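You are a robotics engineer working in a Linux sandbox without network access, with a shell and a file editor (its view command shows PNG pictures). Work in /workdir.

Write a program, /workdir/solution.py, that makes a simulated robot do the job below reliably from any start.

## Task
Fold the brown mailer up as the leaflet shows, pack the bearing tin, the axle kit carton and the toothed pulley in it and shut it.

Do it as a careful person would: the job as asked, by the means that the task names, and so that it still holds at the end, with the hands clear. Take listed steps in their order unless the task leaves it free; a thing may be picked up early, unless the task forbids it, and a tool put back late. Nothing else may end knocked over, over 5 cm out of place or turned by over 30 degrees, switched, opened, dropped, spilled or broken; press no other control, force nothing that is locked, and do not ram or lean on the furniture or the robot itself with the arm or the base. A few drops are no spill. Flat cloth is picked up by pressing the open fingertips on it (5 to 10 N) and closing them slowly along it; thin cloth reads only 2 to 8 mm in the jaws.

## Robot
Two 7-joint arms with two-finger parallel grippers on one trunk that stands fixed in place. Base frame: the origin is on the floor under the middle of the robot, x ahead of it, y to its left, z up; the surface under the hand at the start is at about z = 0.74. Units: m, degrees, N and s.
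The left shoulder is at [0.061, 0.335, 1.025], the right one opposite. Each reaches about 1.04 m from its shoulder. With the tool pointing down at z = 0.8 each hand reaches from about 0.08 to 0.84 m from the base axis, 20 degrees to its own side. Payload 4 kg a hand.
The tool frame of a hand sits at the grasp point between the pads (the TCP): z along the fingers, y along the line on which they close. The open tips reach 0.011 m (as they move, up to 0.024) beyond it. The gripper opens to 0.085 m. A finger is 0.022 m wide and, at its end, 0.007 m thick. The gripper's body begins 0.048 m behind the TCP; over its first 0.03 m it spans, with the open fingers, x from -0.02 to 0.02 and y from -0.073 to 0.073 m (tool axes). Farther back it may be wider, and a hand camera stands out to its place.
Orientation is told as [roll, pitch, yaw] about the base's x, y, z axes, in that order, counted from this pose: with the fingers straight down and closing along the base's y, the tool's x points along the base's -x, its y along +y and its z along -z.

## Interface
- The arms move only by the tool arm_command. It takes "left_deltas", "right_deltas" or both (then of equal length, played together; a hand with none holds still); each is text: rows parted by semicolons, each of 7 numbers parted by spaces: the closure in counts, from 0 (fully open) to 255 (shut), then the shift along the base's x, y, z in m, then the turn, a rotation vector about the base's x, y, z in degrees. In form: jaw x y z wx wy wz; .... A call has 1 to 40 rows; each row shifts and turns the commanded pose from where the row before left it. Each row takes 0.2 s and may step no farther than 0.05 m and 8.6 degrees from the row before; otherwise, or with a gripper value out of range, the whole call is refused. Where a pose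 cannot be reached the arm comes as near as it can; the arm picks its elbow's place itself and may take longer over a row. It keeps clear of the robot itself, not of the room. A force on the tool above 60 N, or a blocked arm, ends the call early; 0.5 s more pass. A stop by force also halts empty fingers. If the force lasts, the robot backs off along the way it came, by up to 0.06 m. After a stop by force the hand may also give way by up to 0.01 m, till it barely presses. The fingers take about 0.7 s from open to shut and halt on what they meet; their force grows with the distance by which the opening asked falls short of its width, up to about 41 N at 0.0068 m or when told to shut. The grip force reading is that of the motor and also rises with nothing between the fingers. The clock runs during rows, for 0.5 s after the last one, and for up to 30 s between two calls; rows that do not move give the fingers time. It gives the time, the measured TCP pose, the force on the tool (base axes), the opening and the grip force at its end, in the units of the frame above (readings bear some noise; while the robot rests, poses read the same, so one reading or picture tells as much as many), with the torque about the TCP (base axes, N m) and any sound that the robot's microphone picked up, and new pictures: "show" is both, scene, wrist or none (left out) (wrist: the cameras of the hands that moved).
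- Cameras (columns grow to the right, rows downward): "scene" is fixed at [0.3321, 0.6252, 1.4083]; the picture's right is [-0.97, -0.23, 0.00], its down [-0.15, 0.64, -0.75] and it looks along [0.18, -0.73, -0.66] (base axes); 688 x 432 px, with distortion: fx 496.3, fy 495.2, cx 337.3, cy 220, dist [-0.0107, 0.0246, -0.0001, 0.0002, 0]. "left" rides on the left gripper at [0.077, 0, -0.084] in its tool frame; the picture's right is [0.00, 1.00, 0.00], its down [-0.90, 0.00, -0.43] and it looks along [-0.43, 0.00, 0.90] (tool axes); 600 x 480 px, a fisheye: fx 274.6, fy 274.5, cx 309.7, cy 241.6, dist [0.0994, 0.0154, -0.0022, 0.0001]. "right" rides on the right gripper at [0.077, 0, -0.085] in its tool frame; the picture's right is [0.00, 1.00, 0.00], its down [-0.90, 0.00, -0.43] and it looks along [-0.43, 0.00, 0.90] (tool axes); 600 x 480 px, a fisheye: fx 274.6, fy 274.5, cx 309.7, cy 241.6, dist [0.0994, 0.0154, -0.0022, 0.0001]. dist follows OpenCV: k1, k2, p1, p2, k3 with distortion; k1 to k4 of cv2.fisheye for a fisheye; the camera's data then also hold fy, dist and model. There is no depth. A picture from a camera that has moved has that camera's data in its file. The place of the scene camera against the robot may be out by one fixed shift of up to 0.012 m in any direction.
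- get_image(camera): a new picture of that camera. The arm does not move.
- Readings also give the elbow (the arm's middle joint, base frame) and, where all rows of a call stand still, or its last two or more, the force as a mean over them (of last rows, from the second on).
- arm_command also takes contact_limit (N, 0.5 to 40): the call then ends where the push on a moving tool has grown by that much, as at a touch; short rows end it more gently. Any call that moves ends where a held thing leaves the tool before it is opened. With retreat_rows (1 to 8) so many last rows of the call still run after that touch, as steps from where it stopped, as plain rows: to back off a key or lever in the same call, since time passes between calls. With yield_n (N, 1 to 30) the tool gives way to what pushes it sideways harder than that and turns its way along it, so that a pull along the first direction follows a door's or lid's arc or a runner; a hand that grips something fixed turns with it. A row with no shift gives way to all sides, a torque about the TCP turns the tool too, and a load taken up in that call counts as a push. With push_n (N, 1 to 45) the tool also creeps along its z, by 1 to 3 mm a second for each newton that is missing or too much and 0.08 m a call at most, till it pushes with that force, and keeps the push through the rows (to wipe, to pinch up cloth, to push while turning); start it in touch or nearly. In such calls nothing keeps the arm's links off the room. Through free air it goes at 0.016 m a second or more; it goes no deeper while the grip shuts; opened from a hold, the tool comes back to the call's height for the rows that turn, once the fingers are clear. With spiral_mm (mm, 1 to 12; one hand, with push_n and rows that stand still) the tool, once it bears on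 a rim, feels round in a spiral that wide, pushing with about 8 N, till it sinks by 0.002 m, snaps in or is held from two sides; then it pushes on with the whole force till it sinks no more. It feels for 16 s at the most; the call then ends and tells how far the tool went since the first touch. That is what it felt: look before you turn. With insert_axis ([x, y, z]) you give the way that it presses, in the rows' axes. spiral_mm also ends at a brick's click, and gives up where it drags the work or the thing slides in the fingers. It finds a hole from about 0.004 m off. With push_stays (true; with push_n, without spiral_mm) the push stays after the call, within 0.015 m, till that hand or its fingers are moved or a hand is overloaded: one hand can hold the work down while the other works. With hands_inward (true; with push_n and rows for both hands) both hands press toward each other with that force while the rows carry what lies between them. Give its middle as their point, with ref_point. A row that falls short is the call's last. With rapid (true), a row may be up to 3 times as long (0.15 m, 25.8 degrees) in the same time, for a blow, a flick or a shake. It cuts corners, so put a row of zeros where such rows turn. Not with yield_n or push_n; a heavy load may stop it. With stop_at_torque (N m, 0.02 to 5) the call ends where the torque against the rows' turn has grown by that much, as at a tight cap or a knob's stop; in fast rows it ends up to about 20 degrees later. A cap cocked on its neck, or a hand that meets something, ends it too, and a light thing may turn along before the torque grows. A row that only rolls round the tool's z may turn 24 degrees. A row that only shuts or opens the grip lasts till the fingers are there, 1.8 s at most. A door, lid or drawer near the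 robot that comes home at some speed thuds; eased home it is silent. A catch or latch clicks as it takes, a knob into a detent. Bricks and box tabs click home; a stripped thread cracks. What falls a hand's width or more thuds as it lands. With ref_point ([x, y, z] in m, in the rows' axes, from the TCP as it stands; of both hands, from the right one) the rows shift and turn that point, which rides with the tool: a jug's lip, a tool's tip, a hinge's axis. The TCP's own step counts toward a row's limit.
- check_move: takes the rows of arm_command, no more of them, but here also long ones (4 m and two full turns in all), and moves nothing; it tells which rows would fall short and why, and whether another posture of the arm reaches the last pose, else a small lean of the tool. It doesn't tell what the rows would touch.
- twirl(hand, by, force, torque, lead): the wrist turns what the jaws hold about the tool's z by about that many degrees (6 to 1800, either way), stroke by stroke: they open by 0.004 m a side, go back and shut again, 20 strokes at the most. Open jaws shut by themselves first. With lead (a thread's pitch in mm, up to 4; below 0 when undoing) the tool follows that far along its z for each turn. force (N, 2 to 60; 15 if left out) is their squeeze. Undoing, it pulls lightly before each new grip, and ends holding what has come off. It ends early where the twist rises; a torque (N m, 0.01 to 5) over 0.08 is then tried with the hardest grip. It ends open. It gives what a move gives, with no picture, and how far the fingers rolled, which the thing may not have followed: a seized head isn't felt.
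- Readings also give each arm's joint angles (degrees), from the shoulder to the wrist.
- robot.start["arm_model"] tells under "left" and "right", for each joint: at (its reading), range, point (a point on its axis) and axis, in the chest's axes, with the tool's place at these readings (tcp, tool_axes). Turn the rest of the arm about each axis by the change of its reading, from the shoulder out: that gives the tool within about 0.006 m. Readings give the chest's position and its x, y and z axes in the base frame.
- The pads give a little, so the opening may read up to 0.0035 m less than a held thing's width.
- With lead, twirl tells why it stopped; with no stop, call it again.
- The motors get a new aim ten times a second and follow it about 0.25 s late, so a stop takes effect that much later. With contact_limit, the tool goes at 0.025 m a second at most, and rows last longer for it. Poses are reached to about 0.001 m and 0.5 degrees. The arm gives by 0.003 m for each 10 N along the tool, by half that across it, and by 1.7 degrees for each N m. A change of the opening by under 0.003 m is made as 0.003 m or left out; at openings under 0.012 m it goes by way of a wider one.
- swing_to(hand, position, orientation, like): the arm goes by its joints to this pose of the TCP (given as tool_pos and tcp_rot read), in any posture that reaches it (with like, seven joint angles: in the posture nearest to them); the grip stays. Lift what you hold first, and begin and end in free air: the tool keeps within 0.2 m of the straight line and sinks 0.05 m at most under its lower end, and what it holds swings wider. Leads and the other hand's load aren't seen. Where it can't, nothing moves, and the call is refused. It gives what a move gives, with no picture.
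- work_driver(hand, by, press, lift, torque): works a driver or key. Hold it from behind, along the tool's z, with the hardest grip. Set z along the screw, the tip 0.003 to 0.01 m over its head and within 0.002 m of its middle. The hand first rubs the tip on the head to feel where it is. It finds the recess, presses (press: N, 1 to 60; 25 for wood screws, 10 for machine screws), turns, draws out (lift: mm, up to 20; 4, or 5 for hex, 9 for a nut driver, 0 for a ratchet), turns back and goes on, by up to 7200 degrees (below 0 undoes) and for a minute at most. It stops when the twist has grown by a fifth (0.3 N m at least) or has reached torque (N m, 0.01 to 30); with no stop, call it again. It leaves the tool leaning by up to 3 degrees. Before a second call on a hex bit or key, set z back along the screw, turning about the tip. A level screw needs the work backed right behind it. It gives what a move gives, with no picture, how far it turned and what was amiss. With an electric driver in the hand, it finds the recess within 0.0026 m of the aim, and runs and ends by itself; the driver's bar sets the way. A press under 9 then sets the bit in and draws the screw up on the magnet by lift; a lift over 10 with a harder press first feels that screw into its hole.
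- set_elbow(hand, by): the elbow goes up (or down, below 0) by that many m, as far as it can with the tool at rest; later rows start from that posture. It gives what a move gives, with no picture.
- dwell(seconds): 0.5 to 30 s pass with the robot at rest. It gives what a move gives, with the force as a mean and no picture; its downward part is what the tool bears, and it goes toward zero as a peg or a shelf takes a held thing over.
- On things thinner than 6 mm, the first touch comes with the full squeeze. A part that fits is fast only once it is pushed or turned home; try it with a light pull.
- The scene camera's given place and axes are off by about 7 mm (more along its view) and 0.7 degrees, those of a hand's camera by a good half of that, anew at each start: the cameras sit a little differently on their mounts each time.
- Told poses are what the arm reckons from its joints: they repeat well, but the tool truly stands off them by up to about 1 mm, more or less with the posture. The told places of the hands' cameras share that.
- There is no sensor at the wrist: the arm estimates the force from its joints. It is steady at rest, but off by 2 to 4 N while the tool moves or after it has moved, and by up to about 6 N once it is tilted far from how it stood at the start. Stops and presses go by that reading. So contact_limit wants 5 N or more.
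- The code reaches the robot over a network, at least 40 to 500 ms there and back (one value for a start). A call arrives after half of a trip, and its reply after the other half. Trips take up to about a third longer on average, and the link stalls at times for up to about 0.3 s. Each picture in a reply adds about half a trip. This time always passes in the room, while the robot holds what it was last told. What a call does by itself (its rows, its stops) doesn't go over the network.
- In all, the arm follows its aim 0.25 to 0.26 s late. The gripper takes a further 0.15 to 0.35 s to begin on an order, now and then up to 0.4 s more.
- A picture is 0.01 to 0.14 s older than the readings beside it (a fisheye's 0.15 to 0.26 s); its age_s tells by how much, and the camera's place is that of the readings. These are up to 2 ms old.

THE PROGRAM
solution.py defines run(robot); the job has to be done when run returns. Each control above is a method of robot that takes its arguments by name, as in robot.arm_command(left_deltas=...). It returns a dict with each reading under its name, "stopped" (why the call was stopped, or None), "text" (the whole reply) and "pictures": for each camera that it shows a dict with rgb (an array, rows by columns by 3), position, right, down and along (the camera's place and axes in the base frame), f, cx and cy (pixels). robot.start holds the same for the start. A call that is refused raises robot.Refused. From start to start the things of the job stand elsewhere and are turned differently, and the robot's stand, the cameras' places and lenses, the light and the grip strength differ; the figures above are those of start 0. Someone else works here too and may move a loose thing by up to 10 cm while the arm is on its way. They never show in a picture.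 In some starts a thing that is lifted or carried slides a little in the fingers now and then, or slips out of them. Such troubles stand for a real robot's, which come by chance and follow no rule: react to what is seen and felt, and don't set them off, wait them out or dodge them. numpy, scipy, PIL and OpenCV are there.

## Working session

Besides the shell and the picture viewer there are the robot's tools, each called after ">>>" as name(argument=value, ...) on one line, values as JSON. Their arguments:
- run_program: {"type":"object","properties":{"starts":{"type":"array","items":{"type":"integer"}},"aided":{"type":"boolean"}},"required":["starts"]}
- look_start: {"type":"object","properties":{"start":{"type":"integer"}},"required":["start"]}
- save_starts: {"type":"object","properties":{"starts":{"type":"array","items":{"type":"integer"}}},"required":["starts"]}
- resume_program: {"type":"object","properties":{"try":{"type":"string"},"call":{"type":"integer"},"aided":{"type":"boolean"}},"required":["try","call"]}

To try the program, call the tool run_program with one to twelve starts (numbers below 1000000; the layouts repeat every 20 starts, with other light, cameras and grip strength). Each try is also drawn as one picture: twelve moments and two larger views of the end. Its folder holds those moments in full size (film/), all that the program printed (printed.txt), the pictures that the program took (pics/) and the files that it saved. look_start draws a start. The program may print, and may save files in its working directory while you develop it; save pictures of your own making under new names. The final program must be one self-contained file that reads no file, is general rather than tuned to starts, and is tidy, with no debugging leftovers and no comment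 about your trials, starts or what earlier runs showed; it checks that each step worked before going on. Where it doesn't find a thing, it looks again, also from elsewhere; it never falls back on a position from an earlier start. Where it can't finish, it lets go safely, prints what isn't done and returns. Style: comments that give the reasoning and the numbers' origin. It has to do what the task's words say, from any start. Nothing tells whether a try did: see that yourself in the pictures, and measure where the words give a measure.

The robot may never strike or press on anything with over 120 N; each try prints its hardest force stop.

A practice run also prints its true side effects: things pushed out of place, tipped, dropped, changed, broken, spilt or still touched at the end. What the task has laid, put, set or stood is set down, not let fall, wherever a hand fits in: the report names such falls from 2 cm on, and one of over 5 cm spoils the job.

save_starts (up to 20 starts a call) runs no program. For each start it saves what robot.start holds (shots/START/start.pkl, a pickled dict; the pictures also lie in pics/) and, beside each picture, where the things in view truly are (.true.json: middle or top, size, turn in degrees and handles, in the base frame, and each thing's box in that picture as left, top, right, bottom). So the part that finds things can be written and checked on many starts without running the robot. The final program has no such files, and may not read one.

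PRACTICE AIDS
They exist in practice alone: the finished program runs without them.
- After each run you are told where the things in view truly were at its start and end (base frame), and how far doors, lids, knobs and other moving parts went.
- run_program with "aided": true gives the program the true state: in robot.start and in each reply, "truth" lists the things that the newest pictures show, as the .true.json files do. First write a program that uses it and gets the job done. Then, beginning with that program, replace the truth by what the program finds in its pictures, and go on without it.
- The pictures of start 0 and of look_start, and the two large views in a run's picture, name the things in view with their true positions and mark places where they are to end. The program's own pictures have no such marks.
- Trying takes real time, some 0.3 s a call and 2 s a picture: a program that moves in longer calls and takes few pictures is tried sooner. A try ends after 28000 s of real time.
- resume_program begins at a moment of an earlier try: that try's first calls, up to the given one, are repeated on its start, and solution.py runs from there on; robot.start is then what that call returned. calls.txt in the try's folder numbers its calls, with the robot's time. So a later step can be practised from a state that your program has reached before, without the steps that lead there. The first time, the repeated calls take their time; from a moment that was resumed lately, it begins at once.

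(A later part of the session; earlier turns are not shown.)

```bash
cd /workdir; ls src dev runs; wc -l src/*.py
```

```text
dev:
cam.py
clear.py
e1.py
e10.py
e2.py
e3.py
e4.py
e5.py
e6.py
e7.py
e8.py
e9.py
geo.py
geom.py
grip.py
job.py
leaf.py
lib0.py
lib1.py
mk.sh
moves.py
outl.py
sheet.py
t1.py
t2.py
t3.py
t4.py
t5.py
top.py
v

runs:
002_start10
003_start10
004_start10
005_start10
006_start10
007_start10
008_start1
009_start1
010_start1
011_start18
012_start18
013_start10
014_start10
015_start10
016_start10
017_start10
018_start10
019_start10
020_start10
021_start10
022_start10
023_start10
024_start10
025_start10

src:
build.sh
dry.py
main_dev.py
p1_shape.py
p2_arms.py
p4_moves.py
p5_job.py
stub_eyes.py
sub.py
x1.py
   61 src/dry.py
   20 src/main_dev.py
  177 src/p1_shape.py
  145 src/p2_arms.py
  154 src/p4_moves.py
  520 src/p5_job.py
   53 src/stub_eyes.py
    5 src/sub.py
   20 src/x1.py
 1155 total
```

```bash
cd /workdir/src; cat p1_shape.py p2_arms.py
```

```text
"""Fold the brown mailer as its leaflet shows, pack three things in it and shut it.

Lengths are in mm and angles in degrees. The mailer's own frame has its origin under the middle of
the base panel: u runs toward the right side wall, v toward the lid and w up. A side and the hand
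that works on it are both called k (+1 right, -1 left); an end is e (+1 back, -1 front).
"""
import itertools
import re
from collections import namedtuple

import cv2
import numpy as np
from scipy.optimize import least_squares
from scipy.spatial.transform import Rotation

U, V, W = np.eye(3)
RIGHT, LEFT, BACK, FRONT = 1, -1, 1, -1
SIDE = {RIGHT: 'right', LEFT: 'left'}
END = {BACK: 'back', FRONT: 'front'}
TABLE = 740.0  # height of the table top, from the task


class Trouble(Exception):
    """A step did not come out as it should."""


def sin(a):
    return np.sin(np.radians(a))


def cos(a):
    return np.cos(np.radians(a))


def tan(a):
    return np.tan(np.radians(a))


def norm(a):
    return float(np.linalg.norm(a))


def unit(a):
    return np.asarray(a, float) / norm(a)


def wrap(a, turn=360):
    return (a + turn / 2) % turn - turn / 2


def rot(axis, angle):
    x, y, z = unit(axis)
    K = np.array([[0, -z, y], [z, 0, -x], [-y, x, 0]])
    return np.eye(3) + sin(angle) * K + (1 - cos(angle)) * K @ K


class Frame(namedtuple('Frame', 'x y yaw')):
    """The place of something that lies on the table."""

    @property
    def R(self):
        return rot(W, self.yaw)

    @property
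    def origin(self):
        return np.array([self.x, self.y, TABLE])

    def to_base(self, points):
        return np.asarray(points, float) @ self.R.T + self.origin

    def to_local(self, points):
        return (np.asarray(points, float) - self.origin) @ self.R

    def toward(self, other, part):
        return Frame(self.x + part * (other.x - self.x), self.y + part * (other.y - self.y),
                     self.yaw + part * wrap(other.yaw - self.yaw))

    def apart(self, other, radius=200):
        """About how far a point that far from the origin moves between the two places."""
        turn = abs(np.radians(wrap(other.yaw - self.yaw)))
        return np.hypot(other.x - self.x, other.y - self.y) + radius * turn


# ---------------------------------------------------------------- the mailer

CARD = 3.0  # thickness; the creases lie in the middle of it
BACK_CREASE, LID_CREASE, TUCK_CREASE = 56.5, 125.6, 235.1  # v on the flat blank
WING_CREASE, EAR_CREASE, OUTER_CREASE, INNER_CREASE = 77.0, 85.0, 88.3, 164.0  # u

Panel = namedtuple('Panel', 'parent hinge outward outline')


def wall(e):
    return END[e] + ' wall'


def ear(k, e):
    return '%s %s ear' % (SIDE[k], END[e])


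def wing(k):
    return SIDE[k] + ' lid wing'


def side_panels(k):
    return [SIDE[k] + name for name in (' outer wall', ' wall top', ' inner wall')]


def cut_blank():
    """The blank as convex panels, measured on pictures of it lying flat."""
    def band(u, v0, v1):
        return [(-u, v0), (u, v0), (u, v1), (-u, v1)]

    panels = {'base': Panel(None, None, None, band(OUTER_CREASE, -BACK_CREASE, BACK_CREASE))}
    for e in END:
        panels[wall(e)] = Panel('base', (0, e * BACK_CREASE), e * V,
                                band(EAR_CREASE, e * BACK_CREASE, e * LID_CREASE))
    panels['lid'] = Panel(wall(BACK), (0, LID_CREASE), V, band(WING_CREASE, LID_CREASE, TUCK_CREASE))
    half = [(72.5, TUCK_CREASE)] + [(52.5 + 20 * cos(a), 277.5 + 20 * sin(a)) for a in (0, 30, 60, 90)]
    panels['tuck flap'] = Panel('lid', (0, TUCK_CREASE), V, half + [(-u, v) for u, v in half[::-1]])
    for k in SIDE:
        def add(name, parent, outline):
            panels[name] = Panel(parent, (k * outline[0][0], 0), k * U, [(k * u, v) for u, v in outline])

        def mirrored(half):
            return half + [(u, -v) for u, v in half[::-1]]

        for e in END:
            outline = [(EAR_CREASE, 59.5), (133, 59.5), (136, 63), (136, 107), (111, 121.5), (EAR_CREASE, 122.5)]
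            add(ear(k, e), wall(e), [(u, e * v) for u, v in outline])
        outer, top, inner = side_panels(k)
        add(outer, 'base', mirrored([(OUTER_CREASE, 57.5), (157.3, 57.5)]))
        add(top, outer, mirrored([(157.3, 53.5), (INNER_CREASE, 53.5)]))
        add(inner, top, mirrored([(INNER_CREASE, 53.5), (230, 50.5)]))
        add(wing(k), 'lid', [(WING_CREASE, 127), (95, 133), (112, 148), (137, 177), (137, 209), (WING_CREASE, 230)])
    return panels


PANELS = cut_blank()


def placing(name, angles):
    """(R, t) that takes a panel from its place in the flat blank to its place at these creases."""
    panel = PANELS[name]
    if panel.parent is None:
        return np.eye(3), np.zeros(3)
    parent_R, parent_t = placing(panel.parent, angles)
    hinge = np.array([*panel.hinge, CARD / 2])
    R = rot(np.cross(panel.outward, W), angles.get(name, 0))
    return parent_R @ R, parent_R @ (hinge - R @ hinge) + parent_t


def outer_face(name, angles, u, v, off=0):
    """The point (u, v) of a panel's outer face, stood off from it, and the face's normal."""
    R, t = placing(name, angles)
    return R @ np.array([u, v, -off]) + t, -R @ W


class Mailer:
    """What is known of the mailer: where it lies and how far each crease is bent."""

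    def __init__(self):
        self.frame = None
        self.angles = dict.fromkeys(PANELS, 0.0)


class Item:
    """A thing to pack. Its frame's x runs along its length; it is gripped across its width."""

    def __init__(self, name, length, width, is_round):
        self.name, self.length, self.width, self.is_round = name, length, width, is_round
        self.height = 16
        self.frame = None

    @property
    def radius(self):
        return self.width / 2 if self.is_round else np.hypot(self.length, self.width) / 2


# ---------------------------------------------------------------- the arms

OPEN = 85.0
WRIST = 310.0  # from the TCP back to the wrist, from the arm's model
SHOULDER = {k: np.array([61.0, -k * 335.0, 1025.0]) for k in SIDE}
STRAIGHT_DOWN = np.diag([-1.0, 1.0, -1.0])  # the tool's axes at roll = pitch = yaw = 0


def reach(gap):
    """How far the fingertips stand beyond the TCP: 11 open, 24 shut, on the arc of a 57 mm link."""
    return np.sqrt(57.2 ** 2 - (gap / 2 - 4.9) ** 2) - 32.1 - 0.9 * (1 - gap / OPEN)


def axes(up, camera):
    """Tool axes with the wrist toward `up` and the camera as nearly as may be toward `camera`."""
    z = -unit(up)
    x = unit(camera - z * (z @ camera))
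    return np.stack([x, np.cross(z, x), z], 1)


def heading_of(k, R):
    """The hand's roll from 'camera toward the robot', counted the way the wrist is free to go.

    The last joint has about 45 degrees of room to the other side, hence the range -45 to 315.
    """
    x, z = R[:, 0], R[:, 2]
    x = x - x[2] * (z - W) / (z[2] - 1)  # the camera's side once the lean is taken out
    return (np.degrees(np.arctan2(k * x[1], -x[0])) + 45) % 360 - 45


def upright(k, heading):
    return rot(W, -k * heading) @ STRAIGHT_DOWN


class Pose(namedtuple('Pose', 'tip R gap step', defaults=(OPEN, 40.0))):
    """The point between the fingertips, the tool's axes, the opening, and the mm per row to get there."""

    @property
    def tcp(self):
        return self.tip - self.R[:, 2] * reach(self.gap)

    def shifted(self, by):
        return self._replace(tip=self.tip + by)

    def raised_to(self, height):
        return self.shifted(W * max(0.0, height - self.tip[2]))

    def drawn_back(self, by):
        return self.shifted(-by * self.R[:, 2])

    def slow(self, step):
        return self._replace(step=step)

    def with_gap(self, gap):
        """The hand stays where it is and only the fingers move."""
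        return self._replace(tip=self.tcp + self.R[:, 2] * reach(gap), gap=gap)

    def in_base(self, frame):
        return self._replace(tip=frame.to_base(self.tip), R=frame.R @ self.R)

    def in_frame(self, frame):
        return self._replace(tip=frame.to_local(self.tip), R=frame.R.T @ self.R)


def stretch(k, pose):
    """Distance from the shoulder to the wrist; the elbow's range allows 245 to 735."""
    return norm(pose.tcp - WRIST * pose.R[:, 2] - SHOULDER[k])


class Arms:
    """Turns poses in the base frame into rows, and keeps track of what each hand was last told."""

    def __init__(self, robot):
        self.robot = robot
        self.reading = robot.start
        self.told = {k: self.measured(k) for k in SIDE}
        self.heard = ''

    def gap(self, k):
        return 1000 * self.reading[SIDE[k] + '_finger_gap']

    def force(self, k):
        return np.array(self.reading[SIDE[k] + '_wrist_force'])

    def measured(self, k):
        gap = float(np.clip(self.gap(k), 0, OPEN))
        R = Rotation.from_euler('xyz', self.reading[SIDE[k] + '_tcp_rot'], degrees=True).as_matrix() @ STRAIGHT_DOWN
        return Pose(1000 * np.array(self.reading[SIDE[k] + '_tool_pos']) + R[:, 2] * reach(gap), R, gap)

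    def settle(self, k):
        """Take the reading for what the hand was told: right in free air, and after any stop."""
        self.told[k] = self.measured(k).with_gap(self.told[k].gap)

    def rows(self, k, poses):
        """Cuts the way through these poses into steps that a row may take."""
        rows, last = [], self.told[k]
        for pose in poses:
            a, b = heading_of(k, last.R), heading_of(k, pose.R)
            legs = [pose]
            if abs(a - b) > 150:  # the shortest turn might lead through the wrist's stop
                legs.insert(0, pose._replace(tip=(last.tip + pose.tip) / 2, R=upright(k, (a + b) / 2)))
            for leg in legs:
                turn = Rotation.from_matrix(leg.R @ last.R.T).as_rotvec()
                n = int(max(1, np.ceil(norm(leg.tcp - last.tcp) / leg.step - 1e-6), np.ceil(np.degrees(norm(turn)) / 8)))
                for part in np.arange(1, n + 1) / n:
                    R = Rotation.from_rotvec(turn * part).as_matrix() @ last.R
                    tcp = last.tcp + part * (leg.tcp - last.tcp)
                    rows.append(leg._replace(tip=tcp + R[:, 2] * reach(leg.gap), R=R))
                last = leg
        return rows

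    def move(self, ways, **options):
        """Takes each hand through its poses. Returns True if a contact_limit ended the move."""
        plan = {k: self.rows(k, poses) for k, poses in ways.items()}
        length = max(map(len, plan.values()))
        for first in range(0, length, 40):
            deltas = {}
            for k, rows in plan.items():
                text = []
                for i in range(first, min(length, first + 40)):
                    pose, last = rows[min(i, len(rows) - 1)], self.told[k]
                    turn = np.degrees(Rotation.from_matrix(pose.R @ last.R.T).as_rotvec())
                    jaw = round(255 * (1 - pose.gap / (OPEN + 0.2)))
                    text.append('%d %.6f %.6f %.6f %.4f %.4f %.4f' % (jaw, *(pose.tcp - last.tcp) / 1000, *turn))
                    self.told[k] = pose
                deltas[SIDE[k] + '_deltas'] = ';'.join(text)
            self.reading = self.robot.arm_command(**deltas, **options)
            self.heard += ' '.join(re.findall(r'heard:(.*)', self.reading['text']))
            why = self.reading['stopped'] or ('out of reach' if 'out of reach' in self.reading['text'] else None)
            if why:
                for k in plan:
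                    self.settle(k)
                if 'left the tool' in why:
                    # Card that springs off a finger sets this off too; callers check the opening.
                    row = first + int(re.search(r'row (\d+)', why).group(1)) - 1
                    return self.move({k: rows[min(row, len(rows) - 1):] for k, rows in plan.items()}, **options)
                if 'contact_limit' in options and 'reach' not in why:
                    return True
                raise Trouble('a move ended early: ' + why)
        return False

    def wait(self, seconds):
        self.reading = self.robot.dwell(seconds=seconds)
```

```bash
cd /workdir/src; cat p4_moves.py
```

```text
# ---------------------------------------------------------------- where the hands go, in the mailer's frame

def on_face(point, normal, R, gap=0.0):
    """The fingertips (each 22 by 7 at its end) just touch a face at that point."""
    return Pose(point + normal * (11 * abs(R[:, 0] @ normal) + (7 + gap / 2) * abs(R[:, 1] @ normal)), R, gap)


def pressing(u, v, up, camera, gap=0.0, w=CARD):
    return on_face(np.array([u, v, w], float), W, axes(up, camera), gap)


def viewing(k):
    """Beside the mailer, clear of the upright lid, with the camera looking in and down on all of it."""
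    return Pose(np.array([k * 200.0, -10, 150]), axes(W + k * U, -k * U))


def flap_hold(k):
    """Two fingertips 92 apart on the flat side flap, far enough out for a wing to swing past."""
    return pressing(k * 205, 0, W + 0.55 * k * U, -k * U, OPEN)


def base_hold(k):
    """Inside the box, with the hand's slim side and no camera toward the other hand."""
    return pressing(k * 30, -3, W + 0.3 * k * U - 0.04 * V, k * U)


def pad_edge_at(point, lean, outward, camera, gap, finger):
    """The end of the outer (+1) or inner (-1) pad at a point, the wrist leaning outward."""
    inward = W * sin(lean) - outward * cos(lean)
    return Pose(point + finger * inward * gap / 2, axes(outward * sin(lean) + W * cos(lean), camera), gap)


def lifting(hinge, outward, length, angle, lean):
    """Where the end of a finger has to be to carry the free edge of a flap up to that angle.

    Nothing gets under card that lies flat, so at first the finger presses on the cut edge (5 mm of
    give in the arm make about 10 N) and lifts it by friction. Once there is room the fingertip
    slides 12 mm under the flap and simply pushes it.
    """
    along, below = outward * cos(angle) + W * sin(angle), outward * sin(angle) - W * cos(angle)
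    point = np.array([*hinge, CARD / 2]) + below * CARD / 2
    if angle >= 70:
        return point + along * (length - 12)
    point += along * (length - np.interp(angle, [20, 45], [5.3, 0]))
    return point - (outward * sin(lean) + W * cos(lean)) * np.interp(angle, [30, 70], [0, 12])


def ear_lift(e, angle):
    """The outer pad of the half-open right hand lifts an ear, which so ends up between the fingers."""
    lean = np.interp(angle, [0, 10], [8, 20])
    return pad_edge_at(lifting((EAR_CREASE, e * 88), U, 51, angle, lean), lean, U, e * V, 36.0, 1)


def side_lift(k, angle):
    """The narrow side of the shut fingers lifts a side flap with its three panels.

    The fingers start upright: leaning out they would press below the middle of the card, and the
    chain of panels would hump up and slip off.
    """
    lean = np.interp(angle, [0, 2, 14], [-1, 0, 18])
    R = axes(k * U * sin(lean) + W * cos(lean), -k * U)
    return Pose(lifting((k * OUTER_CREASE, -10), k * U, 141.7, angle, lean) - 11 * R[:, 0], R, 0.0)


def ear_grip(e, wall_angle, ear_angle=None, gap=0.0, off=0.0):
    """The right hand holds the right ear of an end wall by its faces.

    The ear is flattened as the wall rises, and bent back a little past 110 degrees, where the hand
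    would otherwise come down on the side flap.
    """
    if ear_angle is None:
        ear_angle = np.interp(wall_angle, [0, 88, 110, 146], [80, 0, -5, -25])
    R, t = placing(ear(RIGHT, e), {wall(e): wall_angle, ear(RIGHT, e): ear_angle})
    slant, v = (26, 96) if e == BACK else (16, 101)
    return Pose(R @ np.array([104, e * v, CARD / 2 + off]) + t, R @ axes(U * cos(slant) + e * V * sin(slant), e * V), gap)


def ear_push(k, e, wall_angle, ear_angle, off=0.0):
    """The shut fingers on the outside of an ear, 30 mm above the wall's crease.

    At the back the hand starts low, to pass under the lid's wing, and ends leaning away from the lid.
    """
    point, normal = outer_face(ear(k, e), {wall(e): wall_angle, ear(k, e): ear_angle},
                               k * (EAR_CREASE + np.interp(ear_angle, [45, 90], [41, 36])), e * (BACK_CREASE + 30), off)
    steps = [-10, 20, 45, 65, 90, 130, 170]
    out = np.interp(ear_angle, steps, [62, 62, 58, 48, 34, 15, 0] if e == BACK else [20, 20, 20, 20, 20, 12, 0])
    forward = np.interp(ear_angle, steps, [-14, -8, 5, 14, 21, 25, 26] if e == BACK else [0, 0, 0, 0, -2, -6, -8])
    return on_face(point, normal, axes(W + k * U * tan(out) - V * tan(forward) / cos(out), -V))


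def wall_nudge(k, e, angles, wall_angle, off=0.0):
    """The shut fingers on the outside of the front wall's top, or of the tuck flap's for the back wall."""
    name, v, up = ('tuck flap', 287, W + 0.5 * k * U + 0.1 * V) if e == BACK else (wall(e), -116, W - 0.4 * V)
    return on_face(*outer_face(name, {**angles, wall(e): wall_angle}, k * 40, v, off), axes(up, -V))


def side_fork(k, outer, bend):
    """The inner finger rolls the inner wall over while the outer one comes up behind the outer wall.

    `bend` is the sum of the two upper creases. A crease yields at about 14 degrees, and the one
    nearer the base bears the greater moment, so it takes nearly all of the first 100 degrees.
    """
    inner = np.interp(bend, [0, 26, 103], [0, 13, 13])
    names = side_panels(k)
    total = outer + bend
    point, _ = outer_face(names[2], dict(zip(names, (outer, bend - inner, inner))),
                          k * (INNER_CREASE + np.interp(total, [100, 180], [46, 38])), -6,
                          np.interp(total, [50, 100, 180], [9, 7, 1]))
    return pad_edge_at(point, np.interp(total, [40, 100, 140, 180], [62, 55, 42, 32]), k * U, -V, 57.0, -1)


def side_pinch(k, lean, w, gap=57.0, u=92):
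    """The outer pad at the outside of the side wall, the inner one on the inner wall."""
    return pad_edge_at(np.array([k * u, -6.0, w]), lean, k * U, -V, gap, 1)


def wall_pinch(k, gap=0.0):
    """The fingers astride the front half of a finished side wall."""
    return Pose(np.array([k * 85.0, -22, 48]), axes(W + 0.1 * k * U - 0.05 * V, -V), gap)


def wing_axes(k, angles):
    """The hand comes from the side, a little from above, its pads parallel to the lid."""
    return placing('lid', angles)[0] @ axes(k * U * cos(15) + V * sin(15), V)


def wing_push(k, angles, wing_angle, off=0.0, gap=60.0):
    """The front finger of the open hand on the outside of a wing; the other one is behind the lid."""
    point, normal = outer_face(wing(k), {**angles, wing(k): wing_angle}, k * (WING_CREASE + 48), LID_CREASE + 60, off)
    R = wing_axes(k, angles)
    y = R[:, 1] * np.sign(R[:, 1] @ placing('lid', angles)[0] @ W)
    corners = [-3.5 * y, 3.5 * y, 8.5 * y - 8 * R[:, 2]]  # the fingertip's section; its back is slanted
    stand_off = 11 * abs(R[:, 0] @ normal) + max(-corner @ normal for corner in corners)
    return Pose(point + normal * stand_off - y * (gap / 2 + 3.5), R, gap)


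def lid_grip(k, angles, gap=0.0, u=55):
    """The fingers astride the lid and the wing folded flat on it."""
    R, t = placing('lid', angles)
    return Pose(R @ np.array([k * u, LID_CREASE + 70, CARD]) + t, wing_axes(k, angles), gap)


def tuck_push(k, angles, tuck_angle, distance, off=0.0):
    """The shut fingers on the outside of the tuck flap, that far from its crease."""
    forward = np.interp(tuck_angle + angles['lid'], [60, 180], [0, 28])
    face = outer_face('tuck flap', {**angles, 'tuck flap': tuck_angle}, k * 15, TUCK_CREASE + distance, off)
    return on_face(*face, axes(W + 0.25 * k * U - V * tan(forward), -V))


def lid_press(k, angles, off=0.0):
    """The shut fingers on top of the lid, just behind the tuck flap."""
    return on_face(*outer_face('lid', angles, k * 10, TUCK_CREASE - 15, off), axes(W + 0.25 * k * U - 0.1 * V, -V))
```

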